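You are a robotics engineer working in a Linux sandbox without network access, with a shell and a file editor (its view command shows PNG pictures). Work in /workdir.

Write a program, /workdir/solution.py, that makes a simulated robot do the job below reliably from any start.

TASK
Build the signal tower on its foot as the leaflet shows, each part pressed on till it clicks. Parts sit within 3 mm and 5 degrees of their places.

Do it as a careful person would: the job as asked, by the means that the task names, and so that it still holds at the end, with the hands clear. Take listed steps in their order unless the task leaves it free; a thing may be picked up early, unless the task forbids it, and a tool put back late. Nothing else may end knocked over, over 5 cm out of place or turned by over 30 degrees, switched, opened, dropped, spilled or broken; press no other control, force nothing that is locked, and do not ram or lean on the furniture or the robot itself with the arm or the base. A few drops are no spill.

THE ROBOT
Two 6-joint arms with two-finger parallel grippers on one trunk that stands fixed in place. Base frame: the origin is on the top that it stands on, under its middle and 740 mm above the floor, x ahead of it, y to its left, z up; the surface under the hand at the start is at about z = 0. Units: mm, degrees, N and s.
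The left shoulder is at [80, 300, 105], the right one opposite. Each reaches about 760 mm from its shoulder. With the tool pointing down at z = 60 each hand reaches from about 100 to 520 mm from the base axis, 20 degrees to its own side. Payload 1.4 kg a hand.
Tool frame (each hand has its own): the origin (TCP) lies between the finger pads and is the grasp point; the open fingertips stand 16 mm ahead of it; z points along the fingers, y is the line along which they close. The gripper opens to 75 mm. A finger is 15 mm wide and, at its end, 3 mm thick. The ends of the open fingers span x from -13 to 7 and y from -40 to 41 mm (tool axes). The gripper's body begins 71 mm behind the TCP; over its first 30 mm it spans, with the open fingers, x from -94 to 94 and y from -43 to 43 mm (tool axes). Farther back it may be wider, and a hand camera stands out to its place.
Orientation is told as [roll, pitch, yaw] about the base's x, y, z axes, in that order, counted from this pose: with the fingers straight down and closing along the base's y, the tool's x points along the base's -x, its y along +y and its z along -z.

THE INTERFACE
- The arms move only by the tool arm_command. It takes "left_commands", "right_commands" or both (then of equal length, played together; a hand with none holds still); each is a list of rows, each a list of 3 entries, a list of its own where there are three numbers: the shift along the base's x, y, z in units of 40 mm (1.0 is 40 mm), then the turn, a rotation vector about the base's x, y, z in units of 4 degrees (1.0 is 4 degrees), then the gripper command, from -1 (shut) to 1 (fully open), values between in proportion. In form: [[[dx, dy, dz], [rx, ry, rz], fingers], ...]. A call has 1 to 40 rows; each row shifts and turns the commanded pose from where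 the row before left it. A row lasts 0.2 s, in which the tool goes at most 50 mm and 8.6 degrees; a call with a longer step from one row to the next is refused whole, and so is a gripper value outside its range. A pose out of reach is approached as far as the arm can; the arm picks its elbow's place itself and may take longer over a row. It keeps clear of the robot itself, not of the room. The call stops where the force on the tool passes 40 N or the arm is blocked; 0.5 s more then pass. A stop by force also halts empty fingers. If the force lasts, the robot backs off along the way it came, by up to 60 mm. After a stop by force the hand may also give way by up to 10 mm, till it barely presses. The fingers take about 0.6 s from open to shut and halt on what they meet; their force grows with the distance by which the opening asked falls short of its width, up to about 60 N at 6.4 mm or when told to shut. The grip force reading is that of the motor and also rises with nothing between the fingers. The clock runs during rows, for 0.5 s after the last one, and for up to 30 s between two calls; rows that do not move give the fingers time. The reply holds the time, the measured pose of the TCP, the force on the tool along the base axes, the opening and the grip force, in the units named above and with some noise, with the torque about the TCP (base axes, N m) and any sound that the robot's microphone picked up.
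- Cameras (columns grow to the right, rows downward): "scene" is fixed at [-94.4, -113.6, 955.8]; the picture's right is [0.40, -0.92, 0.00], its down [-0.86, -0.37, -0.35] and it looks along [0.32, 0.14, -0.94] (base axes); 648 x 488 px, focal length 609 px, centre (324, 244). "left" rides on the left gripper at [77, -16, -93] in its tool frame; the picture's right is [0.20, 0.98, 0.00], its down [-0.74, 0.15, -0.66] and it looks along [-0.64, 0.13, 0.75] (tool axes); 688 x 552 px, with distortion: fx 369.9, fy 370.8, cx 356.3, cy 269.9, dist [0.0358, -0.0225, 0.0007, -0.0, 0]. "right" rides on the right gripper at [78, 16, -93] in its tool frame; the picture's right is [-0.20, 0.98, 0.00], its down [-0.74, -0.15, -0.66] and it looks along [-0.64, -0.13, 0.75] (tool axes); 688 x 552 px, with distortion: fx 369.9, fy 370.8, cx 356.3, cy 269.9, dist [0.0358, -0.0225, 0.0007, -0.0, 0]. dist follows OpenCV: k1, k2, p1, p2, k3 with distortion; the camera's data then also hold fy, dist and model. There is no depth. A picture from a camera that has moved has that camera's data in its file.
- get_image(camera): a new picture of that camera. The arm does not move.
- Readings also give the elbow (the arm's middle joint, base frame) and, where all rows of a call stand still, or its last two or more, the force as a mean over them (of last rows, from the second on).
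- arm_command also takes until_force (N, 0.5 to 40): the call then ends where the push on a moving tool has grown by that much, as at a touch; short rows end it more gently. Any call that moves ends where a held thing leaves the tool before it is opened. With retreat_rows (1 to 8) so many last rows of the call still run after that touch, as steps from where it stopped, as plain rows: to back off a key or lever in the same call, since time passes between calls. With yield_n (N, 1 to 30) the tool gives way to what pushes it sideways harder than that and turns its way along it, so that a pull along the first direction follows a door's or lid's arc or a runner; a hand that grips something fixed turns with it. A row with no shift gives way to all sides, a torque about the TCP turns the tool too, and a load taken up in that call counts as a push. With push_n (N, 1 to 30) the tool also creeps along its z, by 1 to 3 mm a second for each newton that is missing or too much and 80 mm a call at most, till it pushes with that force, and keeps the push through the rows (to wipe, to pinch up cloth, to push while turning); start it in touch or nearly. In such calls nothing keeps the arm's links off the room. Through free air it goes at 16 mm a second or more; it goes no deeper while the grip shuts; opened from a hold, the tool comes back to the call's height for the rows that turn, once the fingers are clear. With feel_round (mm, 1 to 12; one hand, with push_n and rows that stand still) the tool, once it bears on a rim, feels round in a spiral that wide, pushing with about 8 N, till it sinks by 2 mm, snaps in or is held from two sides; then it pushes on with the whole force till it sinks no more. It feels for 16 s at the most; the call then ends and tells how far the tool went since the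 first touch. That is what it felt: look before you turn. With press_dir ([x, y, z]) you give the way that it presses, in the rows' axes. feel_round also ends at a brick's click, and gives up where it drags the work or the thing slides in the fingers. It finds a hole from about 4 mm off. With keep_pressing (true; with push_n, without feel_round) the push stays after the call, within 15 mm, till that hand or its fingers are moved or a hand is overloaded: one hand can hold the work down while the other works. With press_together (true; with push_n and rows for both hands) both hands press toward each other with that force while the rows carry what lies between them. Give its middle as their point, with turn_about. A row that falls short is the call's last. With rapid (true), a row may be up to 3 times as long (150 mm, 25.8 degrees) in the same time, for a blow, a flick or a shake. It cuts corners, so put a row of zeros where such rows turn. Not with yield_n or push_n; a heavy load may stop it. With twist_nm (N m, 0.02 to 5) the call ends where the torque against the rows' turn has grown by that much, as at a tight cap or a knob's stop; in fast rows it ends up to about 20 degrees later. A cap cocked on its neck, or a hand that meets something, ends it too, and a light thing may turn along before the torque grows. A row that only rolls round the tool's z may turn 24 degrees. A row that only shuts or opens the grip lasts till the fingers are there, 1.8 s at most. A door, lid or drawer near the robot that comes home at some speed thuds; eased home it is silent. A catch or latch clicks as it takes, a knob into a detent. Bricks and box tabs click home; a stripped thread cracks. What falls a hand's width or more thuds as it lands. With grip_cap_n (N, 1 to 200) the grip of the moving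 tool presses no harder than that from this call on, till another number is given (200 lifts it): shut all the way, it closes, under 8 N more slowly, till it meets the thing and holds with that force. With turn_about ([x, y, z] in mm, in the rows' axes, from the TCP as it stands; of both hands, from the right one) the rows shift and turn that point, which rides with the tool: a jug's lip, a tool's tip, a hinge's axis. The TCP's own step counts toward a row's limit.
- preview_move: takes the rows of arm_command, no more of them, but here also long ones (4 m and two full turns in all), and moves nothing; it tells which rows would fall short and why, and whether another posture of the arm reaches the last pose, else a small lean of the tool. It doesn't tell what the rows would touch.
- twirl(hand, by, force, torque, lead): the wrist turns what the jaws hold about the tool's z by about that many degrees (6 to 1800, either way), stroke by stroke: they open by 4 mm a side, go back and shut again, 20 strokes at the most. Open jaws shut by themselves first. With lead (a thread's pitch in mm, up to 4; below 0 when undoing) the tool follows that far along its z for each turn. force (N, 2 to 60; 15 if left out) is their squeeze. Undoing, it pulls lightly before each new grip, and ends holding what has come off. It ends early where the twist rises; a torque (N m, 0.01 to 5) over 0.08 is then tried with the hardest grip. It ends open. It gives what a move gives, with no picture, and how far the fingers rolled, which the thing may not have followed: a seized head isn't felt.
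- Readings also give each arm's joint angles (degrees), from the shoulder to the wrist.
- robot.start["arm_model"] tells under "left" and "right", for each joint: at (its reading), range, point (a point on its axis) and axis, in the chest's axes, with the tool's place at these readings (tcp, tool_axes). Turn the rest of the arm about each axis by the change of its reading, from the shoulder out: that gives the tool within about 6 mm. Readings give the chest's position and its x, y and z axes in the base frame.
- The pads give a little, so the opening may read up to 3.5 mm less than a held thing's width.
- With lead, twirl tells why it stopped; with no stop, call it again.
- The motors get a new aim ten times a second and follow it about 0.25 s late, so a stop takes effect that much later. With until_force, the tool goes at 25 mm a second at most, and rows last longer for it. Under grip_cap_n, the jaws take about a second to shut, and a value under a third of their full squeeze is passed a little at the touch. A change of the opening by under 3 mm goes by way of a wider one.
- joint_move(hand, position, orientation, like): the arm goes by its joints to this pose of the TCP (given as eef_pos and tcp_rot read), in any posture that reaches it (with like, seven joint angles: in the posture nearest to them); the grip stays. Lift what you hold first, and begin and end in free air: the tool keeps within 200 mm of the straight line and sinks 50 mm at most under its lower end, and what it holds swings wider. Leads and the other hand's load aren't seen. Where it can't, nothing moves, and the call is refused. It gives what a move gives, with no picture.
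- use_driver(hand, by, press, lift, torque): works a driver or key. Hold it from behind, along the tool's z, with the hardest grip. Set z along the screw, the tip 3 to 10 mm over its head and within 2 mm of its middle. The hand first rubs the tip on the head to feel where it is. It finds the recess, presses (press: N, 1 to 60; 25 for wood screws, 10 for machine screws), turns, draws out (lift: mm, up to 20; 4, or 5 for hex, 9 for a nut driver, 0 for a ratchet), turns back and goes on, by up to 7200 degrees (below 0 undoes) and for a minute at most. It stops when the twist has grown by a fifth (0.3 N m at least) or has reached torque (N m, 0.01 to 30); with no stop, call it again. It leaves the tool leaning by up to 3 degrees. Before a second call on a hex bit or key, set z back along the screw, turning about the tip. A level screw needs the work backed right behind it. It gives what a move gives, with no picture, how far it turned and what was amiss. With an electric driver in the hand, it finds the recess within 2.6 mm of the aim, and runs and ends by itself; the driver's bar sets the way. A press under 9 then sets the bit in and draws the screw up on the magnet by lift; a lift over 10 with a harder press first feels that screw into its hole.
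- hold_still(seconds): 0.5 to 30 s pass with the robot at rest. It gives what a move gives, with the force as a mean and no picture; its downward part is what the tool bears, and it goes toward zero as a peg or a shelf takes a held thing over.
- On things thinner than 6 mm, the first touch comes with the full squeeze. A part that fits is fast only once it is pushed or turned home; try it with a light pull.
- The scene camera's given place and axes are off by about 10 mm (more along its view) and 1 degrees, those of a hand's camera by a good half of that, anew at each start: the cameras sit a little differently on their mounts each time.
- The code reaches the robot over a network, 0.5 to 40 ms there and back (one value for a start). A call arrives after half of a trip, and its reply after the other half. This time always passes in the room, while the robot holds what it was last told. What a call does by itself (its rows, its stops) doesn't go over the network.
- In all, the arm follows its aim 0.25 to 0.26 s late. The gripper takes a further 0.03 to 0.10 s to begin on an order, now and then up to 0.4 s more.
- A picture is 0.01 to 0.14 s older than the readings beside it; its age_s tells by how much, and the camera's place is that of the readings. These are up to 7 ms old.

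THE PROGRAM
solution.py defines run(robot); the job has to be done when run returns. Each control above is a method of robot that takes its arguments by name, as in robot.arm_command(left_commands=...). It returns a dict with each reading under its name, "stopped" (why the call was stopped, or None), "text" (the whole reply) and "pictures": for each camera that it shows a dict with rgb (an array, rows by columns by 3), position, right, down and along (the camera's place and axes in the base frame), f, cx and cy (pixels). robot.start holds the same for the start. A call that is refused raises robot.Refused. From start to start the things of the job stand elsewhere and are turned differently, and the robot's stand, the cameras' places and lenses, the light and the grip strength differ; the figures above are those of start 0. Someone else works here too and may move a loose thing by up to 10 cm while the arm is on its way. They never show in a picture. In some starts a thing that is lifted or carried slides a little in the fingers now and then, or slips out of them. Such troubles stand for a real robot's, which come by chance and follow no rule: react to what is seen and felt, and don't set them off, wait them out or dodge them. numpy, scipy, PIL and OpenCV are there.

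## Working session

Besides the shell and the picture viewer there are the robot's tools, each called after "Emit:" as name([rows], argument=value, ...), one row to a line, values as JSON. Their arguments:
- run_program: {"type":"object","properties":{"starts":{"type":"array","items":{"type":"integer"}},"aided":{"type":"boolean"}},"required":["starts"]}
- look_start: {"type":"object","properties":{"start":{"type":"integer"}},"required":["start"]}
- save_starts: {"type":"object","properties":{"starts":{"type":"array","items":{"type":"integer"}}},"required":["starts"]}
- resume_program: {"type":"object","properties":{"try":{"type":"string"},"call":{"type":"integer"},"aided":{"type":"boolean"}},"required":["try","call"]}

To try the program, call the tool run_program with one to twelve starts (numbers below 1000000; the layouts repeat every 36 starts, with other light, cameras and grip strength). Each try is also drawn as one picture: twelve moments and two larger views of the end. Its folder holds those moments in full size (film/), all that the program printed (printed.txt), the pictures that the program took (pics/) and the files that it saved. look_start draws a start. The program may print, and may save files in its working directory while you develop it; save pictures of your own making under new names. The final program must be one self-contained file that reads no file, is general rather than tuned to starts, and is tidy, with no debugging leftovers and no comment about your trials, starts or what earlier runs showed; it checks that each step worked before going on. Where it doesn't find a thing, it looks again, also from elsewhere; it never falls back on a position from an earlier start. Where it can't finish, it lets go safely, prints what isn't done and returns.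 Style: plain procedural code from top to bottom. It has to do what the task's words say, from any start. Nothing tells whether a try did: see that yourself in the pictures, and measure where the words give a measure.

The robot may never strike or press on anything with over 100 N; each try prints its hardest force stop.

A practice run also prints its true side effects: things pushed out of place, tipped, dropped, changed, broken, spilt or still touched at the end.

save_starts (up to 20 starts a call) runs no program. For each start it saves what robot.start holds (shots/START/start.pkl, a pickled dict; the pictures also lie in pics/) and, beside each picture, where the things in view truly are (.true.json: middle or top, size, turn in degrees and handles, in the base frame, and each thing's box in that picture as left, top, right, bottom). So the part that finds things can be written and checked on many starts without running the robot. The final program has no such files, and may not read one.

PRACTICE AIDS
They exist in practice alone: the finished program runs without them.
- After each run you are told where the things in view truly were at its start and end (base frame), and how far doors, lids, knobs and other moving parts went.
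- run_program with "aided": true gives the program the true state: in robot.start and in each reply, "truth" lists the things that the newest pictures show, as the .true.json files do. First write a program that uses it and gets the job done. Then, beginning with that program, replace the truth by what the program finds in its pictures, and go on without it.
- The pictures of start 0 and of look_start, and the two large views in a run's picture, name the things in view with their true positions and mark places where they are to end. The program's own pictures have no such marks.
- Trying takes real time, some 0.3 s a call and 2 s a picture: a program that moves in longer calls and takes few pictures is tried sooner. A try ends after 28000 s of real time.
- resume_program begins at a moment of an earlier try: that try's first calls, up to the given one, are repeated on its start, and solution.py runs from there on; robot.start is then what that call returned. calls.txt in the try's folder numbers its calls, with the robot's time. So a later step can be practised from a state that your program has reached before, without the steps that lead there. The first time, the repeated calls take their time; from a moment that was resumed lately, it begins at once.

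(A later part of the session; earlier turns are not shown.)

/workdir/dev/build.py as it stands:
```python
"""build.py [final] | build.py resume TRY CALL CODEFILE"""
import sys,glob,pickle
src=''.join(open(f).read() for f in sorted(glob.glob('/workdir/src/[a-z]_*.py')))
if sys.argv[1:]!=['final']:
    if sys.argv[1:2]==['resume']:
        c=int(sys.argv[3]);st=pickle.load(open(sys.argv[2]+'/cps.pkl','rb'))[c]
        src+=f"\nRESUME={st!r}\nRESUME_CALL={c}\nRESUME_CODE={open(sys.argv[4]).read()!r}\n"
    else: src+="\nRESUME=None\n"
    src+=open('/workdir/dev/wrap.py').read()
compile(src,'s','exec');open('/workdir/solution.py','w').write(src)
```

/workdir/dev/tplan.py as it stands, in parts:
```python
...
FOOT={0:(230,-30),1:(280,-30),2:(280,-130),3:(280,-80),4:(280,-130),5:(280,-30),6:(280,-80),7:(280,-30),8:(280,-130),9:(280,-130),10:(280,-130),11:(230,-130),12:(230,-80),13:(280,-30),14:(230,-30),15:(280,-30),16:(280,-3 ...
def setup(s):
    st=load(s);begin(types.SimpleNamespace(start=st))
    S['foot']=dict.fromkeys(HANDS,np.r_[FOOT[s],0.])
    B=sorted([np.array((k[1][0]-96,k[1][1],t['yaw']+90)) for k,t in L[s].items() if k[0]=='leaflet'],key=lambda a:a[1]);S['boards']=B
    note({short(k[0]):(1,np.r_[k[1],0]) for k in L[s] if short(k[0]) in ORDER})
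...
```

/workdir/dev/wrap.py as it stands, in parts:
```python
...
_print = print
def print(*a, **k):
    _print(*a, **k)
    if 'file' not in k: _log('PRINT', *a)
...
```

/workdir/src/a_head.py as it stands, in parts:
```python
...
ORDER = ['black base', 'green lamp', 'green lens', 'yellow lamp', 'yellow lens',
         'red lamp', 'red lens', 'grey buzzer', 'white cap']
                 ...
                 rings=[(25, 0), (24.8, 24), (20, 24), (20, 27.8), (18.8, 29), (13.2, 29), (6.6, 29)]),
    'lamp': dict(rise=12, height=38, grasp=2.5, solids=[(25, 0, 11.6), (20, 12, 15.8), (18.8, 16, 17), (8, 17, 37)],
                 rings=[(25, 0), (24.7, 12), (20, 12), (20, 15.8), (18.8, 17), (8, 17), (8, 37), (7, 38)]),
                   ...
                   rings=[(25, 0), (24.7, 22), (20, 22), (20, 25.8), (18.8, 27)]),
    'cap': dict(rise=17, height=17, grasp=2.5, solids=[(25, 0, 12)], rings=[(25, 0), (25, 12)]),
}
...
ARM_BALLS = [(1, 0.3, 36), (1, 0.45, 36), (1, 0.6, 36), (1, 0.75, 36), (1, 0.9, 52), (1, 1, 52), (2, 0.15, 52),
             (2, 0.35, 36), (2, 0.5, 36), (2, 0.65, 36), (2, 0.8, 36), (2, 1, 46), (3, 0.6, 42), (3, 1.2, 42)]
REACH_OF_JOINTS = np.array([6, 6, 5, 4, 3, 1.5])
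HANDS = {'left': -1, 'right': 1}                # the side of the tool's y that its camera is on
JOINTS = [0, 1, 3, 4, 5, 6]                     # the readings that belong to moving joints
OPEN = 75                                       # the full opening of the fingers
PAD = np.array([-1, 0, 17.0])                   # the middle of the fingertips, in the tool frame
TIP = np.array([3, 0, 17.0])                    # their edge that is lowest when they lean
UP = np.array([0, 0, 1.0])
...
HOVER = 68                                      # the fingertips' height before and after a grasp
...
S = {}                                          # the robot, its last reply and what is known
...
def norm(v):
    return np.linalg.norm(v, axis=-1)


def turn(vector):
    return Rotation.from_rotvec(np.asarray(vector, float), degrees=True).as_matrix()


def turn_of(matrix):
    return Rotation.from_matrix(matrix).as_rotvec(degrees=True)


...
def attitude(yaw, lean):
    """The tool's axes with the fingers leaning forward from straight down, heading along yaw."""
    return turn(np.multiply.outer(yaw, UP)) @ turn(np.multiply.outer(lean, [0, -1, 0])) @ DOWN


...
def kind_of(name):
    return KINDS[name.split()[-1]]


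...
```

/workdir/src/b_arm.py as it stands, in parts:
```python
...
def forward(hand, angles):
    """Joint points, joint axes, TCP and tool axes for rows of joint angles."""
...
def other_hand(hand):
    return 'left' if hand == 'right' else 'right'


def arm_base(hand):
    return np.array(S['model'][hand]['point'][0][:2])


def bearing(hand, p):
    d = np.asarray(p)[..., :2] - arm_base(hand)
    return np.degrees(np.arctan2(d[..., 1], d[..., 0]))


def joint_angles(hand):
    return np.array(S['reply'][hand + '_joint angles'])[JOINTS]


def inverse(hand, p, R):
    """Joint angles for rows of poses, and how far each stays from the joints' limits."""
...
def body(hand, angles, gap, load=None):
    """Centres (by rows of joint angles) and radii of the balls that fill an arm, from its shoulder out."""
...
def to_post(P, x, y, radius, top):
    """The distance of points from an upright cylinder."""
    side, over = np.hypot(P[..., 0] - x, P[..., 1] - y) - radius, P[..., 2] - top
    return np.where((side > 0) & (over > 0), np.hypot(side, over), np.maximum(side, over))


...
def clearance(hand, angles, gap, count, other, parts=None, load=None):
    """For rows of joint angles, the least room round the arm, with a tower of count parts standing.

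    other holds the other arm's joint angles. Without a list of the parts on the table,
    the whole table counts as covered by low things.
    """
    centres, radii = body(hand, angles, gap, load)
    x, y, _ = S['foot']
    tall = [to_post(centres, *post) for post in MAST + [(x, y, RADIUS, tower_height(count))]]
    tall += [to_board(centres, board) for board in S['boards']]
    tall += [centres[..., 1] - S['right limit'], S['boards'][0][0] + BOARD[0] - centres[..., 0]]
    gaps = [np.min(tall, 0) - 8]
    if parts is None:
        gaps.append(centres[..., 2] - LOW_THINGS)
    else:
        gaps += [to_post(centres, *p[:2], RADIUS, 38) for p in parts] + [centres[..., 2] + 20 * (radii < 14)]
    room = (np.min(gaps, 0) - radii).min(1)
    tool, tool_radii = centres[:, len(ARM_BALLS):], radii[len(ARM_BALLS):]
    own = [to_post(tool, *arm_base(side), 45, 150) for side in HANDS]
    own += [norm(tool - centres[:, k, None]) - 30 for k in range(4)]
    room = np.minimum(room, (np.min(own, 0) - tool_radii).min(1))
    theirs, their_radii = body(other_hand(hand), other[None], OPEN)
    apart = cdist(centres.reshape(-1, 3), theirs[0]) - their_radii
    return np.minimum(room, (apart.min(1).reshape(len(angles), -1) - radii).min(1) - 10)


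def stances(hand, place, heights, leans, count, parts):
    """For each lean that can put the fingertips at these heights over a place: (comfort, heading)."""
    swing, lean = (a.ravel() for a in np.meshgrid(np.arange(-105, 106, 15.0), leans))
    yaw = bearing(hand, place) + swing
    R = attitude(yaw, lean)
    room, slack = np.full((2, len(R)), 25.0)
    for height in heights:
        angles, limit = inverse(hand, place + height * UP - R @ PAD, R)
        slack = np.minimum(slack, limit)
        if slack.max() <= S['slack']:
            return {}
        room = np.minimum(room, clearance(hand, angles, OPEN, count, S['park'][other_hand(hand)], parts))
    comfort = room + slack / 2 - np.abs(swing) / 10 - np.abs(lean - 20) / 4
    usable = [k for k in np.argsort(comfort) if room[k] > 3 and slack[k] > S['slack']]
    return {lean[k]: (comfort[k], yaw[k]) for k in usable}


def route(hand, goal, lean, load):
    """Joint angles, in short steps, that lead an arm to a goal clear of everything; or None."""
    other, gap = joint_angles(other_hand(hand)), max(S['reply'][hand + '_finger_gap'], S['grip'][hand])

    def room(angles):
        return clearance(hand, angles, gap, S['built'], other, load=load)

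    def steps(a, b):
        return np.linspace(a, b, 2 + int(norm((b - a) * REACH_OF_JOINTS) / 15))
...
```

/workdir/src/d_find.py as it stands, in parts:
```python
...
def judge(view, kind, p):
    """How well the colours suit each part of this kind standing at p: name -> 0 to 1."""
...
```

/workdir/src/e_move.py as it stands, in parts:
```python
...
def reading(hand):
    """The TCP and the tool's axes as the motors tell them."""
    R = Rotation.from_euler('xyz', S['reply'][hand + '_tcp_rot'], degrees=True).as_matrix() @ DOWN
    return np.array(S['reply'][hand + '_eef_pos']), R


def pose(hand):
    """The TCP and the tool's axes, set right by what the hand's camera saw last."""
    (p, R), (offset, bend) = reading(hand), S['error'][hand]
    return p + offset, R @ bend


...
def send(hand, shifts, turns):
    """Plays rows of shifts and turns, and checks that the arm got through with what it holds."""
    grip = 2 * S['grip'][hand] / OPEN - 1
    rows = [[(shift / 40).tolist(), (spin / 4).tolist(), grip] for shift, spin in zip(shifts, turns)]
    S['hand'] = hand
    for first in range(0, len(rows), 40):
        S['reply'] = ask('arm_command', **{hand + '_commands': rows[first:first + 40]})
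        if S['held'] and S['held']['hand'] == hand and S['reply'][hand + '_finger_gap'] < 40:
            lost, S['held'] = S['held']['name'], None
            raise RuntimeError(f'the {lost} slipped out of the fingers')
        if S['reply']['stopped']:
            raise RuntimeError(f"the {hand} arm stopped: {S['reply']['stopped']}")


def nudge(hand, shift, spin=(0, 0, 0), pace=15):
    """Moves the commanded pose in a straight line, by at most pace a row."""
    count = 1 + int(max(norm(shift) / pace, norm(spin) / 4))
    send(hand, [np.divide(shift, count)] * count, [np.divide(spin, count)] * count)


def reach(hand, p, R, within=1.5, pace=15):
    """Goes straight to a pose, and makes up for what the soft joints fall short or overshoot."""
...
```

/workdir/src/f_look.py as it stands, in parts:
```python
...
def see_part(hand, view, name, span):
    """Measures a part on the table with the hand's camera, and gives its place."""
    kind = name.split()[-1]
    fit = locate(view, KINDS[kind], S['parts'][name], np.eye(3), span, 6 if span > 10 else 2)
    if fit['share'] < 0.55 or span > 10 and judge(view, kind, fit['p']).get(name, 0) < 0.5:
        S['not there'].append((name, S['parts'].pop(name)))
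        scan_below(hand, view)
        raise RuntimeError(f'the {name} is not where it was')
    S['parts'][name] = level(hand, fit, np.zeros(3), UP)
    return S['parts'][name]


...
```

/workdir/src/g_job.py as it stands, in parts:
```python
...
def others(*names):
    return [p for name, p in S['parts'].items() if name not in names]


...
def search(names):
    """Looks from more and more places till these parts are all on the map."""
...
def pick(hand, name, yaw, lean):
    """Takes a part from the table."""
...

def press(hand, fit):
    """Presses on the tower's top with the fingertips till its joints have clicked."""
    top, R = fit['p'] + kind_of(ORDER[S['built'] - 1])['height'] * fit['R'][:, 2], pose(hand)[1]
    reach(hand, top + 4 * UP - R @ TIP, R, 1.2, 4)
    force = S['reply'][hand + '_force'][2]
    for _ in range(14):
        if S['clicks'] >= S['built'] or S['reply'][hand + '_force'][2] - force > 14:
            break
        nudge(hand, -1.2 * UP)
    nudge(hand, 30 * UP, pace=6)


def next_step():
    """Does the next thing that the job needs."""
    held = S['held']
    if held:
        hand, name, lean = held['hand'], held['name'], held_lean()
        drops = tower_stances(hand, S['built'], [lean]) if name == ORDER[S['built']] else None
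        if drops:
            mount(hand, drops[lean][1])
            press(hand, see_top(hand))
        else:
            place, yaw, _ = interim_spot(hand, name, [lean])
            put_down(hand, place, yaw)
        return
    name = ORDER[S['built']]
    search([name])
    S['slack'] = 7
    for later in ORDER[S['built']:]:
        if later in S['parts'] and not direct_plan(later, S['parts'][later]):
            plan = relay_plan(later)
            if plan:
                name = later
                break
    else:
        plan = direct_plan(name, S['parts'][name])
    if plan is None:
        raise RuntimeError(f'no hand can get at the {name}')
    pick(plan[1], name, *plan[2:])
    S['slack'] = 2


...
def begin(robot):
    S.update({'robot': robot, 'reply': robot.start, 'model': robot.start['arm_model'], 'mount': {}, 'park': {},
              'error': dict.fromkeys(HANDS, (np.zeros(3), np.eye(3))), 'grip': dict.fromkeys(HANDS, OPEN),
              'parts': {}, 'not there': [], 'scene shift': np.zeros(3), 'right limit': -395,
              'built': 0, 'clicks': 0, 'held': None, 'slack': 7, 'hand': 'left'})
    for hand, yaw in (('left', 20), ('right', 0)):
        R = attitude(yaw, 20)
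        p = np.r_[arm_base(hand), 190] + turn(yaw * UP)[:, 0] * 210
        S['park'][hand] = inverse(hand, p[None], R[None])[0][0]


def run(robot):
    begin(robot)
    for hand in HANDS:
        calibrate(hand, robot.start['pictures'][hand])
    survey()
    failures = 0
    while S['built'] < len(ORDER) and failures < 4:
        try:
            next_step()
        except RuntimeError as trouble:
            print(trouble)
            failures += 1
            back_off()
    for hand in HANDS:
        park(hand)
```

```bash
cd /workdir; cat dev/tplan.py dev/t25.py dev/t29.py; ls runs/018_start0; sed -n 1,90p runs/018_start0/log.txt
```

```text
exec(open('/workdir/dev/lib.py').read())
import types
L=pickle.load(open('/workdir/dev/layouts.pkl','rb'))
FOOT={0:(230,-30),1:(280,-30),2:(280,-130),3:(280,-80),4:(280,-130),5:(280,-30),6:(280,-80),7:(280,-30),8:(280,-130),9:(280,-130),10:(280,-130),11:(230,-130),12:(230,-80),13:(280,-30),14:(230,-30),15:(280,-30),16:(280,-30),17:(280,-30),18:(180,-30),19:(280,-30),20:(280,-30),21:(280,-30),22:(280,-130),23:(280,-130),24:(280,70),25:(280,-130),26:(280,-130),27:(280,-30),28:(280,-130),29:(280,-30),30:(280,-30),31:(280,-130),32:(280,-30),33:(230,-30),34:(230,120),35:(280,70)}
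def setup(s):
    st=load(s);begin(types.SimpleNamespace(start=st))
    S['foot']=dict.fromkeys(HANDS,np.r_[FOOT[s],0.])
    B=sorted([np.array((k[1][0]-96,k[1][1],t['yaw']+90)) for k,t in L[s].items() if k[0]=='leaflet'],key=lambda a:a[1]);S['boards']=B
    note({short(k[0]):(1,np.r_[k[1],0]) for k in L[s] if short(k[0]) in ORDER})
if __name__=='__main__':
  for s in list(range(36))[int(sys.argv[1])::2]:
    setup(s);t=time.time();out=[]
    while S['built']<9:
        name=ORDER[S['built']]
        for later in ORDER[S['built']:]:
            if not direct_plan(later,S['parts'][later]):
                plan=relay_plan(later)
                if plan:
                    p=interim_spot(plan[1],later,[plan[3]])[0];out.append(f"[{ORDER.index(later)}{plan[1][0]}{plan[3]:.0f} {S['parts'][later][:2].astype(int).tolist()}>{p[:2].astype(int).tolist()}]".replace(', ',','));S['parts'][later]=p;break
        else:
            plan=direct_plan(name,S['parts'][name])
            out.append(f"{plan[1][0]}{plan[3]:.0f}/{plan[0]:.0f}" if plan else f"NONE{S['parts'][name]}");S['parts'].pop(name);S['built']+=1
    print(s,' '.join(out),'%.0fs'%(time.time()-t),flush=True)
exec(open('/workdir/dev/lib.py').read())
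class Rb:
    Refused=KeyError
    def __init__(s,st): s.start=st
    def get_image(s,camera): return dict(text='',pictures=s.start['pictures'])
for s in STARTS[int(sys.argv[1])::2]:
    st=load(s);begin(Rb(st));ok=find_fixtures();T=truth(s)
    f=[t for t in T if 'foot' in t['name']]
    scan_scene();tr={short(t['name']):np.array(t['centre'][:2]) for t in T if 'centre' in t}
    d={n:p[:2]-tr[n] for n,p in S['parts'].items() if n in tr};m=np.median(list(d.values()),0)
    print(s,ok,(S['foot'][:2]-m).round(),len(d),'of',sum(n in tr for n in ORDER),'wrong',[n for n in S['parts'] if n not in d or norm(d[n]-m)>25],'missed',[n for n in ORDER if n in tr and n not in d])
exec(open('/workdir/dev/lib.py').read())
# error of held-minus-seat against the truth, along and across the view
for run in sys.argv[1:]:
    L=looks(run);T=None;cs=sorted(L)
    log=open(glob.glob(f'runs/{run}*/log.txt')[0]).read()
    base=[x for l in L.values() for x in l['truth'] or [] if x['name'].startswith('black')][-1]['centre'][:2]
    rows={}
    for c in cs:
        l=L[c]
        m=re.search(r'\[%d\]   tower.* off (\S+)'%c,log)
        if not m: continue
        off=np.array(json.loads(m[1]))
        if off[2]>16: continue
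        restore(l);h=l['cam'];name=S['held']['name'];n=S['built'];x=[x for x in l['truth'] if short(x['name'])==name]
        if not x: continue
        tru=np.array(x[0]['centre'])-[*np.round(np.array(base)/10)*10,seat_height(n)+kind_of(name)['height']/2]
        fw=unit(-pose(h)[1][:,0]*[1,1,0]);e=off-tru
        rows.setdefault(name+' '+h[0],[]).append([e@fw,e@np.cross(UP,fw),e[2]])
    for k,r in rows.items(): print(run,k,len(r),np.mean(r,0).round(1),np.std(r,0).round(1))
calls.txt
cps.pkl
film
film.png
log.txt
looks.pkl
pics
printed.txt
solution.py
[0] SURVEY
[1]    pic scene
[2]    pic scene
[2]   note yellow lamp:1.03[92.0,59.0] red lamp:1.03[163.0,-81.0] yellow lens:1.03[262.0,206.0] black base:1.01[305.0,124.0] white cap:0.99[108.0,182.0] red lens:0.98[237.0,-163.0] grey buzzer:0.96[347.0,-62.0] green lens:0.96[261.0,317.0] green lamp:0.72[33.0,-83.0]
[2] PARK left
[3]    mv l 7 [-139.7,74.2,58.0] > [257.7,371.2,190.1] [0.0,-19.9,20.3] F [0.8,0.6,1.7] g 74.9
[3] PARK right
[4]    mv r 9 [-127.6,-2.8,59.0] > [269.2,-299.6,189.0] [0.0,-19.6,-0.1] F [0.1,0.2,0.8] g 74.9
[5]    pic scene
[5]   note yellow lens:1.04[262.0,206.0] black base:1.02[305.0,124.0] yellow lamp:1.02[92.0,59.0] red lens:1.02[236.0,-166.0] red lamp:1.02[163.0,-82.0] white cap:0.96[108.0,182.0] green lens:0.95[260.0,317.0] grey buzzer:0.92[347.0,-62.0] green lamp:0.71[32.0,-84.0]
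[5] TRAVEL left [224.0,-9.9,90.0] -62.1 15
[5] PARK right
[6]    mv l 16 [-35.9,-376.5,-83.9] > [221.5,-5.0,106.3] [-0.1,-15.1,-62.4] F [0.4,-0.9,0.7] g 74.9
[7]    pic left
[7]   locate (70, 6) share 0.63 7.1 d [8.9,-9.8,-3.8] tilt [3.5,-1.0]
[7]   tower err [-14.0,11.2,2.7] bend [-2.6,-2.5,0.7] 
[7] TRAVEL right [238.0,-21.1,90.0] 57.4 15
[7] PARK left
[8]    mv l 16 [35.8,376.8,83.7] > [258.7,373.2,189.4] [0.0,-20.3,20.7] F [0.5,-0.6,1.9] g 74.9
[9]    mv r 11 [-33.9,274.0,-82.6] > [235.7,-28.2,107.1] [0.1,-15.2,57.4] F [0.7,-0.2,1.1] g 74.9
[10]    pic right
[10]   locate (70, 6) share 0.68 7.0 d [-8.7,-11.8,-3.7] tilt [2.3,-0.0]
[10]   tower err [5.4,11.8,3.8] bend [1.9,-1.2,-0.5] 
[10] SEARCH ['black base', 'green lamp', 'green lens', 'yellow lamp', 'yellow lens', 'red lamp', 'red lens', 'grey buzzer', 'white cap']
[11]    pic scene
[11]   note yellow lamp:1.03[103.0,42.0] yellow lens:1.01[270.0,193.0] white cap:0.96[119.0,165.0] green lens:0.94[271.0,300.0] red lamp:0.91[174.0,-99.0] green lamp:0.75[44.0,-100.0]
[11] STEP built 0 clicks 0
[11] SEARCH ['black base']
[12]    pic scene
[12]   note yellow lamp:1.03[103.0,42.0] yellow lens:1.00[270.0,193.0] white cap:0.96[119.0,165.0] green lens:0.95[271.0,300.0] red lamp:0.91[174.0,-98.0] green lamp:0.75[44.0,-100.0]
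[12] PICK left green lamp -2.3 -15
[12] TRAVEL left [44.2,-100.5,68.0] -2.3 -15
[12] PARK right
[13]    mv r 11 [34.3,-271.8,82.9] > [272.4,-297.9,190.6] [-0.2,-20.3,0.1] F [0.3,0.5,1.2] g 74.9
[14]    mv l 23 [-208.1,-467.9,-107.2] > [50.1,-93.6,82.6] [-2.9,17.2,-2.6] F [-1.1,3.7,-0.9] g 74.9
[15]    pic left
[15]   locate (36, 6) share 0.81 12.6 d [-0.4,7.8,7.4] tilt [0.2,-4.0]
[15]   see_part green lamp [44.0,-98.1,0.0] err [-2.7,-5.9,-4.5] bend [1.2,-2.8,1.8]
[16]    mv l 2 [0.0,1.2,-13.5] > [49.5,-93.6,69.7] [1.7,18.0,-0.1] F [-0.7,3.9,-0.2] g 74.9
[17]    pic left
[17]   locate (6, 2) share 0.82 12.9 d [-0.3,0.7,0.7] tilt [0.0,-0.4]
[17]   see_part green lamp [43.8,-97.8,0.0] err [-2.7,-5.9,-5.2] bend [1.6,-2.8,1.9]
[18]    mv l 3 [0.4,1.6,-38.9] > [49.4,-92.6,31.1] [2.1,18.1,0.0] F [-0.3,-1.0,1.8] g 74.9
[19]    pic left
[19]   locate (6, 2) share 0.83 13.0 d [0.0,-0.8,0.1] tilt [-0.1,0.0]
[19]   see_part green lamp [43.8,-98.6,0.0] err [-2.7,-5.9,-5.2] bend [1.6,-2.8,1.9]
[19] GRASP left green lamp [43.8,-98.6,0.0]
[20]    mv l 1 [0.5,-0.2,-5.2] > [49.1,-92.8,26.3] [2.5,17.9,-0.1] F [0.1,2.2,0.6] g 74.9
[21]    mv l 3 [0.0,0.0,0.0] > [49.5,-92.5,26.0] [2.5,17.9,-0.2] F [-0.1,1.2,1.1] g 48.0
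[22]    mv l 5 [0.0,0.0,68.0] > [50.3,-93.2,90.6] [2.8,18.0,-0.1] F [-1.0,0.7,-1.6] g 48.0
[23]    pic left
[23]   locate (4, 2) share 0.79 11.8 d [-1.0,0.4,0.4] tilt [0.1,-0.1]
[23]   held [-1.8,0.2,20.9] [14.9,0.3]
[23] STEP built 0 clicks 0
[23] PUT_DOWN left [400.0,180.0,0.0] 85.6
[23] TRAVEL left [400.0,180.0,70.5] 85.6 -15.1
[23] PARK right
[24]    mv l 18 [352.6,282.6,1.8] > [402.7,190.9,93.0] [1.8,17.1,87.2] F [0.4,-0.3,0.6] g 48.0
[25]    pic left
[25]   locate (4, 2) share 0.87 12.2 d [0.0,0.0,-0.1] tilt [-0.0,0.0]
[25]   held [-1.9,0.2,21.0] [14.9,0.3]
[26]    mv l 7 [0.3,-1.7,-54.9] > [403.4,189.6,40.7] [1.4,17.1,87.0] F [-0.9,0.2,1.3] g 48.0
[27]    mv l 2 [-0.3,-0.3,-1.9] > [402.3,189.8,38.8] [1.5,17.1,87.0] F [0.2,0.7,1.2] g 48.0
[28]    mv l 2 [1.0,-0.3,-11.8] > [403.0,188.7,26.7] [2.7,17.8,87.6] F [-2.7,0.3,-0.5] g 48.0
[29]    mv l 3 [0.0,0.0,0.0] > [403.0,188.8,26.4] [2.6,17.8,87.7] F [0.9,0.1,0.0] g 65.9
[30]    mv l 5 [0.0,0.0,68.0] > [403.6,188.9,92.8] [2.6,17.8,87.6] F [-0.8,-0.3,-0.9] g 65.9
[31]    pic left
[31]   locate (16, 6) share 0.88 12.2 d [-1.3,-1.1,-5.8] tilt [1.3,-1.2]
[31]   see_part green lamp [400.9,177.0,0.0] err [-2.7,-5.9,0.4] bend [2.9,-1.7,2.3]
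[31] STEP built 0 clicks 0
[31] SEARCH ['black base']
[32]    pic scene
[32]   note red lamp:1.04[175.0,-99.0] yellow lamp:1.04[103.0,42.0] yellow lens:1.03[270.0,192.0] black base:1.02[316.0,106.0] white cap:1.00[119.0,165.0] red lens:0.98[249.0,-181.0] green lamp:0.97[399.0,182.0] grey buzzer:0.96[358.0,-79.0] green lens:0.95[272.0,300.0]
[32] PICK right red lamp 60.4 10
[32] TRAVEL right [174.6,-98.6,68.0] 60.4 10
[32] PARK left
[33]    mv l 19 [-146.3,182.9,97.2] > [258.1,370.6,192.2] [0.3,-19.7,20.4] F [2.1,-0.5,2.2] g 65.9
[34]    mv r 11 [-101.9,189.8,-109.6] > [168.8,-108.2,79.6] [1.9,-8.4,59.9] F [0.7,0.2,1.3] g 74.9
[35]    pic right
[35]   locate (36, 6) share 0.73 9.4 d [-1.3,-1.7,1.0] tilt [-0.5,0.6]
[35]   see_part red lamp [172.6,-99.5,0.0] err [2.7,5.9,2.8] bend [1.1,-1.5,-0.4]
[36]    mv r 2 [-0.8,-0.7,-17.9] > [167.4,-109.2,63.4] [1.8,-8.7,60.2] F [-0.2,0.5,1.8] g 74.9
[37]    pic right
[37]   locate (6, 2) share 0.74 9.6 d [-0.6,0.6,0.1] tilt [0.0,0.1]
[37]   see_part red lamp [172.1,-98.7,0.0] err [2.7,5.9,2.7] bend [1.1,-1.6,-0.4]
[38]    mv r 3 [0.1,1.1,-41.1] > [167.2,-107.3,22.7] [1.1,-8.4,59.8] F [1.0,-1.1,1.3] g 74.9
[39]    pic right
[39]   locate (6, 2) share 0.81 10.5 d [-0.6,-0.2,0.3] tilt [0.0,0.1]
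[39]   see_part red lamp [171.6,-98.9,0.0] err [2.7,5.9,2.4] bend [1.1,-1.7,-0.4]
[39] GRASP right red lamp [171.6,-98.9,0.0]
```

View /workdir/start0/pics/000_scene.png

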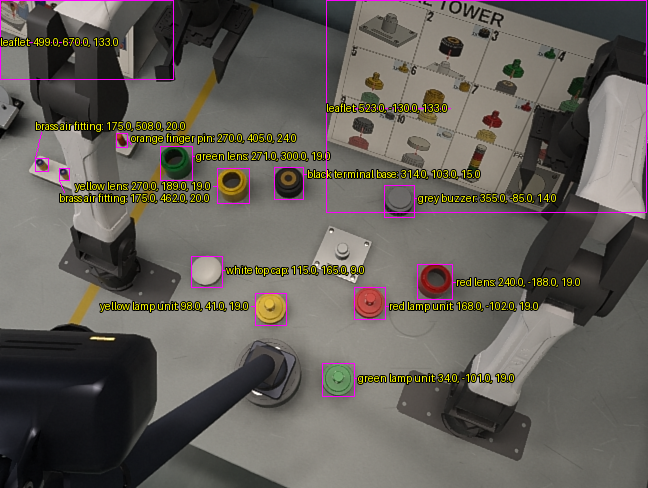

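```bash
cd /workdir && for r in 018_start0 018_start6 018_start25; do echo == $r; cat runs/$r/printed.txt | cut -c1-260 | head -30; done; grep -h "joints allow" -r runs/*/calls.txt | head -3; head -5 runs/018_start0/calls.txt | cut -c1-300
```

```text
== 018_start0
[203] heard: snap, pop
the grey buzzer is not where it was
END built 7 clicks 6 calls 365 pics 118 real 633 cpu 75
Traceback (most recent call last):
  File "solution.py", line 1212, in run
    _run(_Spy(robot))
    ~~~~^^^^^^^^^^^^^
  File "solution.py", line 1137, in run
    next_step()
    ~~~~~~~~~^^
  File "solution.py", line 1179, in w
    out = fn(*a, **k)
  File "solution.py", line 1102, in next_step
    plan = direct_plan(name, S['parts'][name])
                             ~~~~~~~~~~^^^^^^
KeyError: 'grey buzzer'
== 018_start6
[278] heard: snap, pop
the fingers did not close on the white cap
the white cap is not where it was
END built 9 clicks 7 calls 390 pics 99 real 603 cpu 62
== 018_start25
[120] left hand out of reach, approached as far as the arm can: row 1 (row 1: the arm would meet the robot's body; short by 5.0 mm and 0.0 degrees)
something holds the left hand back
[130] left hand out of reach, approached as far as the arm can: row 1 (row 1: the arm would meet the robot's body; short by 6.0 mm and 1.0 degrees)
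the fingers did not close on the yellow lamp
[138] left hand out of reach, approached as far as the arm can: row 4 (row 4: the arm would meet the robot's body; short by 6.0 mm and 0.0 degrees)
[140] left hand out of reach, approached as far as the arm can: row 1 (row 1: the arm would meet the robot's body; short by 17.0 mm and 3.0 degrees)
[142] left hand out of reach, approached as far as the arm can: row 1 (row 1: the arm would meet the robot's body; short by 6.0 mm and 3.0 degrees)
[148] left hand out of reach, approached as far as the arm can: row 1 (row 1: the arm would meet the robot's body; short by 8.0 mm and 3.0 degrees)
something holds the left hand back
[150] left hand out of reach, approached as far as the arm can: row 1 (row 1: the arm would meet the robot's body; short by 8.0 mm and 0.0 degrees)
[152] left hand out of reach, approached as far as the arm can: row 1 (row 1: the arm would meet the robot's body; short by 19.0 mm and 6.0 degrees)
[154] left hand out of reach, approached as far as the arm can: row 1 (row 1: the arm would meet the robot's body; short by 2.0 mm and 4.0 degrees)
something holds the left hand back
[156] left hand out of reach, approached as far as the arm can: row 1 (row 1: the arm would meet the robot's body; short by 9.0 mm and 0.0 degrees)
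[157] left hand out of reach, approached as far as the arm can: row 1 (row 1: the arm would meet the robot's body; short by 16.0 mm and 6.0 degrees)
END built 3 clicks 3 calls 157 pics 45 real 295 cpu 44
1 0.1 s get_image
2 1.7 s get_image
3 4.9 s arm_command
4 7.3 s arm_command
5 7.3 s get_image
```

```bash
cd /workdir && cp -r src dev/src_v2 && python3 - <<'E'
import re
def sub(f,a,b,n=1):
    s=open(f).read(); assert s.count(a)>=1,(f,a); open(f,'w').write(s.replace(a,b) if n==0 else s.replace(a,b,n))
A,B,C,D,E,F,G=[f'src/{x}.py' for x in 'a_head b_arm c_fit d_find e_move f_look g_job'.split()]
sub(A,"'cap': dict(rise=17, height=17, grasp=2.5, solids=[(25, 0, 12)], rings=[(25, 0), (25, 12)]),",
"'cap': dict(rise=17, height=17, grasp=1.5, solids=[(25, 0, 11)], rings=[(25, 0), (24.9, 11)],\n                dome=(25, 6.5, 10.5)),")
sub(A,"height=38, grasp=2.5,","height=38, grasp=2,")
sub(A,"REACH_OF_JOINTS = np.array([6, 6, 5, 4, 3, 1.5])\n","REACH_OF_JOINTS = np.array([6, 6, 5, 4, 3, 1.5])\nSTIFFNESS_OF_JOINTS = np.array([40, 40, 40, 1, 1, 1])\n")
sub(B,"""    own = [to_post(tool, *arm_base(side), 45, 150) for side in HANDS]
""","""    own = [to_post(tool - S['error'][hand][0], *arm_base(side), 63, 150) for side in HANDS]
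""")
sub(B,"""    usable = [k for k in np.argsort(comfort) if room[k] > 3 and slack[k] > S['slack']]
""","""    for side, spot, bad_yaw, bad_lean in S['failed']:
        if side == hand and norm(spot - place) < 25:
            comfort -= 100 * (np.abs(yaw - bad_yaw) < 20) * (np.abs(lean - bad_lean) < 8)
    usable = [k for k in np.argsort(comfort) if room[k] > 3 and slack[k] > S['slack']]
""")
sub(B,"""def route(hand""",'''def give(hand):
    """How the soft arm yields to a push from below its fingertips: the fingertips' shift, the TCP's, and the turn."""
    points, axes, p, R = (a[0] for a in forward(hand, joint_angles(hand)[None]))
    J = np.cross(axes, p + R @ TIP - points)
    steps = J[:, 2] / STIFFNESS_OF_JOINTS
    steps /= steps @ J[:, 2]
    return steps @ J, steps @ np.cross(axes, p - points), np.degrees(steps @ axes)


def route(hand''')
sub(E,"""        if S['reply']['stopped']:
            raise RuntimeError(f"the {hand} arm stopped: {S['reply']['stopped']}")
""","""        if S['reply']['stopped'] or 'out of reach' in S['reply']['text']:
            raise RuntimeError(f"the {hand} arm stopped: {S['reply']['stopped'] or 'out of reach'}")
""")
sub(F,"""    if fit['share'] < 0.55 or span > 10 and judge(view, kind, fit['p']).get(name, 0) < 0.5:
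""","""    coloured = kind in ('lamp', 'lens') and span > 10
    if fit['share'] < 0.55 or coloured and judge(view, kind, fit['p']).get(name, 0) < 0.5:
""")
s=open(G).read()
i=s.index('def press(');j=s.index('def next_step')
s=s[:i]+'''def press(hand, fit):
    """Presses on the tower's top with the fingertips till its joints have clicked.

    The aim goes down just the way that the arm yields, so that the tower gets no push from the side.
    """
    top, R = fit['p'] + kind_of(ORDER[S['built'] - 1])['height'] * fit['R'][:, 2], pose(hand)[1]
    way, shift, spin = give(hand)
    reach(hand, top + 4 * way - R @ TIP, R, 1.2, 4)
    depth, step = 0, 6
    while depth < 24 and S['clicks'] < S['built']:
        nudge(hand, -step * shift, -step * spin, 2)
        depth, step = depth + step, 2
    nudge(hand, depth * shift, depth * spin, 3)
    nudge(hand, 20 * UP, pace=8)


'''+s[j:]
s=s.replace("""    pick(plan[1], name, *plan[2:])
    S['slack'] = 2
""","""    S['failed'].append((plan[1], S['parts'][name], *plan[2:]))
    pick(plan[1], name, *plan[2:])
    S['failed'].pop()
    S['slack'] = 2
""")
s=s.replace("'not there': [],","'not there': [], 'failed': [],")
s=s.replace("""    search([name])
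    S['slack'] = 7
""","""    search([name])
    if name not in S['parts']:
        S['not there'] = []
        raise RuntimeError(f'the {name} does not show anywhere')
    S['slack'] = 7
""")
s=s.replace("failures < 4","failures < 6")
open(G,'w').write(s)
sub('dev/tplan.py',"S['foot']=dict.fromkeys(HANDS,np.r_[FOOT[s],0.])","S['foot']=np.r_[FOOT[s],0.]")
E
(python3 dev/tplan.py 0 > dev/o0.txt 2>&1 & python3 dev/tplan.py 1 > dev/o1.txt 2>&1; wait); cat dev/o0.txt dev/o1.txt | sort -n | cut -c1-230
```

```text
0 [1l-15 [34,-101]>[400,180]] l20/55 l20/59 l20/58 l30/40 r25/59 l35/17 r30/42 r25/49 r30/48 9s
1 l20/48 l25/54 l20/61 r20/55 r20/59 r30/40 l35/52 r30/48 r35/46 8s
2 r20/53 r10/49 r20/60 r20/49 r25/40 r20/47 r20/53 r35/39 r25/50 7s
3 [3l0 [195,292]>[360,40]] l20/55 r10/53 l20/59 l20/53 l30/39 r20/47 r30/54 r30/49 r30/50 8s
4 l20/55 r20/57 r20/61 r20/55 r20/59 l30/46 l35/27 r20/49 r30/49 7s
5 r20/52 l20/58 l20/58 r20/55 r20/56 l35/35 l30/44 r35/37 l35/50 7s
6 l20/55 r20/60 r20/61 l20/53 r20/54 r20/41 l35/53 r30/49 r30/50 8s
7 r20/51 l35/44 l35/31 l20/54 l30/51 l25/49 l25/46 r30/43 r35/50 7s
8 r20/46 r20/60 r20/61 r20/52 l30/56 r20/38 r20/50 r20/46 r25/48 8s
9 l20/53 l20/60 l25/57 l25/50 r20/58 r25/46 r20/53 l35/40 r25/50 7s
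10 l20/55 l20/58 l25/57 r20/55 r10/41 r20/51 r20/38 r25/23 r25/50 8s
11 r20/54 r20/57 r20/61 l25/50 l30/52 r10/26 l35/53 r25/48 r30/44 8s
12 l10/41 NONE[ 137. -241.    0.] l25/54 l20/53 r20/58 l30/28 r20/43 l25/42 l35/50 9s
13 r20/55 r20/55 l20/61 l20/55 l25/42 l25/49 r30/53 r30/48 r35/49 7s
14 [1r0 [155,-251]>[180,-180]] l20/52 l25/55 r35/28 r20/55 l25/57 r20/46 r20/45 r30/49 l30/47 9s
15 r20/55 r20/58 r20/60 r20/53 l30/31 l20/48 l30/54 r30/49 NONE[148. 251.   0.] 9s
16 r30/28 r20/60 r20/61 l20/55 r25/36 l25/44 l30/52 l35/31 l35/50 7s
17 r20/42 r20/58 r20/60 l20/55 r20/57 l25/50 r30/54 l35/45 l35/47 7s
18 [7r0 [162,-249]>[240,-300]] l20/51 l30/40 r20/46 l20/53 l20/53 l25/45 r20/50 r25/38 l35/34 9s
19 r20/55 r20/56 r20/60 r20/37 r25/57 r25/51 l35/42 r35/44 r35/50 8s
20 [7l20 [377,-41]>[280,180]] l20/55 r20/57 l20/61 l10/31 r25/56 l25/44 l25/48 r30/49 r35/47 8s
21 r20/55 r10/40 r20/51 l20/52 r35/53 l25/50 r30/50 r30/49 r35/50 7s
22 l20/55 r10/35 l25/56 l25/47 r20/57 r35/37 r20/46 r20/47 l35/43 7s
23 [1r0 [169,-258]>[400,-300]] l20/55 r20/60 r20/61 r20/53 r20/52 r20/48 r20/51 r20/49 r25/44 7s
24 [8l0 [153,398]>[140,120]] l20/52 l20/60 l20/60 r35/28 l25/59 l20/51 r25/29 l30/49 r35/48 9s
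25 [3l-15 [30,104]>[180,-20]] r20/55 r20/51 l35/45 r20/55 r20/58 r20/51 r20/53 r20/49 l35/38 8s
26 [1r0 [170,-306]>[240,-300]] l20/55 r20/56 r20/61 l30/38 r10/27 r20/48 l35/42 r20/49 r25/50 9s
27 r20/55 r20/60 l20/61 l20/55 r25/56 l25/50 r30/51 l35/47 l35/40 7s
28 l20/55 r20/60 r25/57 l25/50 l30/56 r35/28 r20/53 l35/43 r25/50 7s
29 r20/55 l20/60 r20/45 l20/53 r25/59 l25/47 r30/48 r25/46 l35/50 8s
30 l20/55 r20/60 l20/57 l20/55 r20/59 r25/51 r35/32 r25/47 r35/42 7s
31 l20/55 r20/58 r20/57 r10/31 r10/36 r25/49 r20/52 r20/49 r30/49 7s
32 l10/44 r20/60 r25/57 l20/55 r25/52 l20/45 r35/38 l35/44 l35/49 7s
33 l20/55 r25/38 r10/41 l20/52 l25/43 l30/40 l25/37 r30/31 r30/48 7s
34 [3l-15 [174,337]>[320,-100]] l20/50 l20/49 l20/49 l20/55 r25/54 l20/50 l25/53 r35/43 l25/49 8s
35 [3l-15 [173,326]>[240,220]] r20/55 l20/58 l30/45 l20/52 l30/40 l20/51 l30/54 r35/34 l35/50 8s
```

```bash
cd /workdir && cat > dev/t30.py <<'E'
__name__='x'
exec(open('/workdir/dev/tplan.py').read())
for s,name in ((12,'green lamp'),(15,'white cap'),(25,'yellow lamp')):
    setup(s);place=S['parts'][name];print(s,place,arm_base('left'),[ (n,p[:2].astype(int).tolist()) for n,p in S['parts'].items() if norm(p-place)<150])
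    for hand in HANDS:
        swing,lean=(a.ravel() for a in np.meshgrid(np.arange(-180,180,7.5),np.arange(-40,51,5.)))
        yaw=bearing(hand,place)+swing;R=attitude(yaw,lean);room,slack=np.full((2,len(R)),25.)
        for h in (kind_of(name)['grasp']+2,HOVER):
            a,l=inverse(hand,place+h*UP-R@PAD,R);slack=np.minimum(slack,l);room=np.minimum(room,clearance(hand,a,OPEN,0,S['park'][other_hand(hand)],others(name)))
        ok=np.where(slack>5)[0];ok=ok[np.argsort(-room[ok])][:14]
        print(hand,[(int(swing[k]),int(lean[k]),int(room[k]),int(slack[k])) for k in ok])
E
python3 dev/t30.py; sed -n 118,160p runs/018_start25/log.txt | cut -c1-200 | head -5; grep -n "^\[1[12][0-9]\]" runs/018_start25/log.txt | cut -c1-220 | head -40
```

```text
12 [ 137. -241.    0.] [ 60. 300.] [('green lamp', [137, -241]), ('red lens', [261, -203]), ('grey buzzer', [104, -120])]
left [(-22, 45, 0, 25), (-30, 40, -2, 25), (-30, 45, -3, 25), (-15, 45, -6, 25), (-22, 40, -8, 25), (-52, 35, -12, 19), (-22, 50, -13, 25), (-15, 50, -13, 25), (-30, 50, -13, 25), (120, -30, -13, 8), (-45, 35, -13, 25), (-30, 35, -13, 25), (-37, 35, -13, 25), (-37, 40, -14, 25)]
right [(-52, -15, 2, 9), (-52, -10, 1, 10), (-52, -5, 0, 11), (-60, -20, -1, 8), (-60, -15, -1, 9), (-60, -10, -1, 10), (-45, -15, -3, 9), (-67, -40, -3, 5), (-45, -5, -3, 11), (-67, -35, -3, 6), (-67, -30, -4, 7), (-60, -25, -4, 7), (-67, -25, -4, 7), (-45, -10, -4, 10)]
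15 [148. 251.   0.] [ 60. 300.] [('yellow lamp', [181, 174]), ('white cap', [148, 251])]
left [(45, -30, 9, 6), (45, -25, 7, 7), (52, -35, 6, 5), (52, -30, 6, 6), (52, -25, 6, 7), (52, -20, 5, 8), (52, -15, 5, 10), (52, -10, 5, 10), (37, -30, 5, 5), (52, -5, 3, 11), (37, -25, 3, 7), (60, -35, 2, 5), (45, -20, 2, 8), (60, -30, 2, 7)]
right [(37, 40, 0, 25), (60, 45, 0, 15), (30, 45, 0, 25), (37, 45, 0, 25), (45, 35, -2, 21), (52, 40, -2, 22), (45, 40, -4, 25), (22, 45, -4, 25), (52, 45, -4, 25), (30, 40, -6, 25), (45, 45, -6, 25), (37, 35, -8, 25), (15, 45, -10, 25), (22, 40, -12, 25)]
25 [ 30. 104.   0.] [ 60. 300.] [('yellow lamp', [30, 104])]
left [(120, -35, 20, 24), (127, -35, 20, 20), (127, -30, 18, 21), (120, -30, 17, 24), (-135, -15, 17, 7), (-127, -35, 17, 20), (112, -35, 17, 22), (-127, -30, 16, 21), (112, -30, 16, 22), (-127, -25, 16, 22), (-127, -20, 16, 21), (-127, -15, 16, 16), (-127, -10, 16, 11), (-135, -20, 14, 12)]
right [(-75, -10, 18, 6), (-82, -20, 15, 6), (-82, -15, 15, 8), (-82, -10, 14, 9), (-90, -35, 13, 7), (-90, -30, 13, 8), (-90, -25, 13, 10), (-90, -20, 12, 11), (-90, -40, 12, 5), (-90, -15, 11, 12), (-97, -40, 11, 14), (-75, -5, 11, 9), (-97, -35, 11, 15), (-97, -30, 11, 15)]
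[51] SEARCH ['green lamp']
[52]    pic scene
[52]   note red lens:0.93[332.0,45.0] green lens:0.88[173.0,-211.0] yellow lamp:0.87[31.0,99.0] white cap:0.81[369.0,-70.0]
[52] PICK right green lamp -74.0 20
[52] TRAVEL right [191.1,-372.6,68.0] -74.0 20
251:[110]    mv r 1 [0.0,0.0,-1.2] > [279.7,-134.1,118.9] [2.0,-18.5,36.9] F [0.1,0.3,1.0] g 32.6
252:[111]    mv r 1 [0.0,0.0,-1.2] > [279.5,-134.1,117.4] [2.0,-18.5,36.9] F [0.6,0.0,1.4] g 32.6
253:[112]    mv r 1 [0.0,0.0,-1.2] > [280.5,-133.7,116.2] [2.0,-18.6,36.8] F [-0.7,-0.3,1.5] g 32.6
254:[113]    mv r 1 [0.0,0.0,-1.2] > [280.7,-133.7,115.1] [2.0,-18.7,36.8] F [0.9,0.3,2.7] g 32.6 heard: snap
255:[114]    mv r 6 [0.0,0.0,30.0] > [281.2,-133.1,144.4] [1.9,-19.0,36.9] F [-0.1,-0.9,-0.6] g 32.6
256:[114] STEP built 3 clicks 3
257:[114] SEARCH ['yellow lamp']
258:[115]    pic scene
259:[115]   note red lens:0.92[332.0,45.0] yellow lamp:0.84[31.0,99.0] white cap:0.80[369.0,-70.0]
260:[115] PICK left yellow lamp -113.1 25
261:[115] TRAVEL left [31.4,99.1,68.0] -113.1 25
262:[115] PARK right
263:[116]    mv r 7 [-11.2,-166.9,45.6] > [270.0,-302.1,190.1] [0.1,-19.9,-0.1] F [0.2,0.1,-1.8] g 32.6
264:[117]    mv l 23 [-231.1,-265.5,-92.5] > [28.7,105.8,97.3] [-0.1,-26.6,-112.6] F [0.5,-1.1,1.6] g 74.9
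265:[118]    pic left ('green lam', [280.0, -130.0, 69.0], 50.0, 0) ('green len', [280.0, -130.0, 81.0], 62.0, 0)
266:[118]   locate (36, 6) share 0.75 9.9 d [-0.2,6.3,-0.8] tilt [-0.8,0.7]
267:[118]   see_part yellow lamp [29.9,106.3,0.0] err [5.5,0.4,-11.5] bend [1.2,2.0,-0.5]
268:[119]    mv l 1 [-1.1,7.6,0.0] > [26.3,110.8,98.8] [1.7,-27.2,-114.5] F [0.5,-0.7,1.6] g 74.9
269:[120]    mv l 2 [1.3,2.6,-24.4] > [27.0,110.5,93.2] [2.0,-27.6,-114.4] F [-1.1,-6.0,13.2] g 74.9 left hand out of reach, approached as far as the arm can: row 1 (row 1: the arm would meet the robot's body; short by 5
270:[120] PRINT [120] left hand out of reach, approached as far as the arm can: row 1 (row 1: the arm would meet the robot's body; short by 5.0 mm and 0.0 degrees)
271:[120] PRINT something holds the left hand back
272:[120] BACK_OFF
273:[121]    mv l 3 [0.0,0.0,0.0] > [27.0,110.5,93.2] [2.0,-27.5,-114.4] F [-0.8,-6.0,13.1] g 74.9
274:[122]    mv l 6 [0.0,0.0,50.0] > [27.8,114.3,138.5] [1.9,-27.1,-114.4] F [-0.1,0.4,-1.9] g 74.9
275:[122] STEP built 3 clicks 3
276:[122] SEARCH ['yellow lamp']
277:[123]    pic scene
278:[123]   note red lamp:0.95[377.0,-242.0] yellow lens:0.95[297.0,-282.0] red lens:0.92[332.0,45.0] white cap:0.91[369.0,-70.0]
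279:[123] PICK left yellow lamp -128.8 35
280:[123] TRAVEL left [29.9,106.3,68.0] -128.8 35
281:[123] PARK right
282:[124]    mv l 21 [3.3,-0.1,-45.7] > [30.9,112.9,94.6] [1.6,-37.0,-128.6] F [1.3,-1.9,0.6] g 74.9
283:[125]    pic left ('green lam', [280.0, -130.0, 69.0], 50.0, 0) ('green len', [280.0, -130.0, 81.0], 62.0, 0)
284:[125]   locate (36, 6) share 0.75 10.4 d [5.5,1.3,-1.2] tilt [-0.9,-0.4]
285:[125]   see_part yellow lamp [34.1,107.1,0.0] err [5.5,0.4,-10.3] bend [1.5,1.1,-0.8]
286:[126]    mv l 2 [4.3,2.0,-23.0] > [36.1,115.5,71.2] [2.7,-36.0,-131.0] F [-0.3,-1.7,1.5] g 74.9
287:[127]    pic left ('green lam', [280.0, -130.0, 69.0], 50.0, 0) ('green len', [280.0, -130.0, 81.0], 62.0, 0)
288:[127]   locate (6, 2) share 0.72 10.1 d [0.9,0.2,-0.3] tilt [0.0,0.1]
289:[127]   see_part yellow lamp [35.0,107.3,0.0] err [5.5,0.4,-10.0] bend [1.5,1.1,-0.8]
290:[128]    mv l 3 [0.0,-0.4,-37.2] > [36.4,117.4,35.8] [1.4,-35.6,-129.7] F [-1.4,-0.2,1.6] g 74.9
```

```bash
cd /workdir && cat > dev/r3.py <<'E'
rng=np.random.default_rng(1);out=[]
S['error']=dict.fromkeys(HANDS,(np.zeros(3),np.eye(3)))
for hand in HANDS:
  p0,R0=reading(hand);n=0
  while n<130:
    b=rng.uniform(-100,20)*-HANDS[hand];r=rng.uniform(90,200);swing=rng.uniform(-110,110);lean=rng.uniform(-25,30)
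    place=np.r_[arm_base(hand),0]+r*turn(b*UP)[:,0];R=attitude(b+swing,lean)
    zs=np.arange(110,3,-5.)
    far=turn(b*UP)[:,0]
    P=np.vstack([[place+110*UP+d*far for d in np.arange(90,0,-6.)],[place+z*UP for z in zs]])-R@PAD
    a,sl=inverse(hand,P,np.tile(R,(len(P),1,1)))
    if sl.min()<3: continue
    c,rad=body(hand,a,OPEN);k=len(ARM_BALLS)
    m=(to_post(c[:,k:],*arm_base(hand),45,150)-rad[k:]).min(1)
    if m.min()>15 or m[0]<25: continue
    n+=1
    mid=turn(turn_of(R@R0.T)/2)
    rows=[[((P[0]-p0)/80).tolist(),(turn_of(R@R0.T)/8).tolist(),1]]*2+[[(d/40).tolist(),[0,0,0],1] for d in np.diff(P,axis=0)]
    t=S['robot'].preview_move(**{hand+'_commands':rows})['text']
    out.append((hand,b,r,swing,lean,P,R,a,t))
    if n<4:_print(t)
pickle.dump(out,open('prev.pkl','wb'))
E
grep -n "PARK\|TRAVEL" runs/018_start0/log.txt | head -4; python3 dev/build.py resume runs/018_start0 5 dev/r3.py
```

```text
5:[2] PARK left
7:[3] PARK right
11:[5] TRAVEL left [224.0,-9.9,90.0] -62.1 15
12:[5] PARK right
```

Emit:
resume_program(try="018_start0", call=5)

```text
start 0: the program ran to its end; ended at 21 s after 260 calls; force stops 0; side effects: none; picture: runs/021_start0/film.png
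truly, at the start (base frame, mm): black terminal base middle [314.0, 103.0, 15.0], turned 6.0 degrees; green lamp unit middle [34.0, -101.0, 19.0], turned -60.0 degrees; green lens middle [271.0, 300.0, 19.0], turned -11.0 degrees; yellow lamp unit middle [98.0, 41.0, 19.0], turned 122.0 degrees; yellow lens middle [270.0, 189.0, 19.0], turned 150.0 degrees; red lamp unit middle [168.0, -102.0, 19.0], turned 132.0 degrees; red lens middle [240.0, -188.0, 19.0], turned 45.0 degrees; grey buzzer middle [355.0, -85.0, 14.0], turned -179.0 degrees; white top cap middle [115.0, 165.0, 9.0], turned 162.0 degrees; orange finger pin middle [270.0, 405.0, 24.0], turned -90.0 degrees; leaflet middle [523.0, -130.0, 133.0], turned -88.0 degrees; brass air fitting middle [175.0, 462.0, 20.0], turned -90.0 degrees; brass air fitting middle [175.0, 508.0, 20.0], turned -90.0 degrees; leaflet middle [499.0, 670.0, 133.0], turned -90.0 degrees
truly, at the end (base frame, mm): black terminal base middle [314.0, 103.0, 15.0], turned 6.0 degrees; green lamp unit middle [34.0, -101.0, 19.0], turned -60.0 degrees; green lens middle [271.0, 300.0, 19.0], turned -11.0 degrees; yellow lamp unit middle [98.0, 41.0, 19.0], turned 122.0 degrees; yellow lens middle [270.0, 189.0, 19.0], turned 150.0 degrees; red lamp unit middle [168.0, -102.0, 19.0], turned 132.0 degrees; red lens middle [240.0, -188.0, 19.0], turned 45.0 degrees; grey buzzer middle [355.0, -85.0, 14.0], turned -179.0 degrees; white top cap middle [115.0, 165.0, 9.0], turned 162.0 degrees; orange finger pin middle [270.0, 405.0, 24.0], turned -90.0 degrees; orange finger pin middle [270.0, 445.0, 24.0], turned -90.0 degrees; orange finger pin middle [270.0, 485.0, 24.0], turned -90.0 degrees; brass air fitting middle [175.0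, 462.0, 20.0], turned -90.0 degrees; orange finger pin middle [270.0, 525.0, 24.0], turned -90.0 degrees; brass air fitting middle [175.0, 508.0, 20.0], turned -90.0 degrees; leaflet middle [523.0, -130.0, 133.0], turned -88.0 degrees
left hand would fall short: row 23, 24, 25, 26, 27, 28, 29, 30, 31, 32, 33, 34, 35, 36, 37, 38 (row 23: the arm would meet the robot's body; short by 6.0 mm and 0.0 degrees; no clear posture reaches the last pose from here; it does with the tool turned by [-2.0, 30.0, 0.0] degrees about the base axes)
left hand would fall short: row 22, 23, 24, 25, 26, 27, 28, 29, 30, 31, 32, 33, 34, 35, 36, 37, 38 (row 22: the arm would meet the robot's body; short by 7.0 mm and 0.0 degrees; no clear posture reaches the last pose from here; it does with the tool turned by [29.0, 5.0, 5.0] degrees about the base axes)
left hand would fall short: row 26, 27, 28, 29, 30, 31, 32, 33, 34, 35, 36, 37, 38 (row 26: the arm would meet the robot's body; short by 5.0 mm and 0.0 degrees; no clear posture reaches the last pose from here; it does with the tool turned by [-7.0, 13.0, -3.0] degrees about the base axes)
right hand would fall short: row 28, 29, 30, 31, 32, 33, 34, 35, 36, 37, 38 (row 28: the arm would meet the robot's body; short by 3.0 mm and 0.0 degrees; no clear posture reaches the last pose from here)
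right hand would fall short: row 28, 29, 30, 31, 32, 33, 34, 35, 36, 37, 38 (row 28: the arm would meet the robot's body; short by 5.0 mm and 0.0 degrees; no clear posture reaches the last pose from here; it does with the tool turned by [-9.0, 12.0, -2.0] degrees about the base axes)
right hand would fall short: row 36, 37, 38 (row 36: the arm would meet the robot's body; short by 4.0 mm and 0.0 degrees; no clear posture reaches the last pose from here; it does with the tool turned by [-13.0, 7.0, -3.0] degrees about the base axes)
END built 0 clicks 0 calls 265 pics 0 real 131 cpu 10
```

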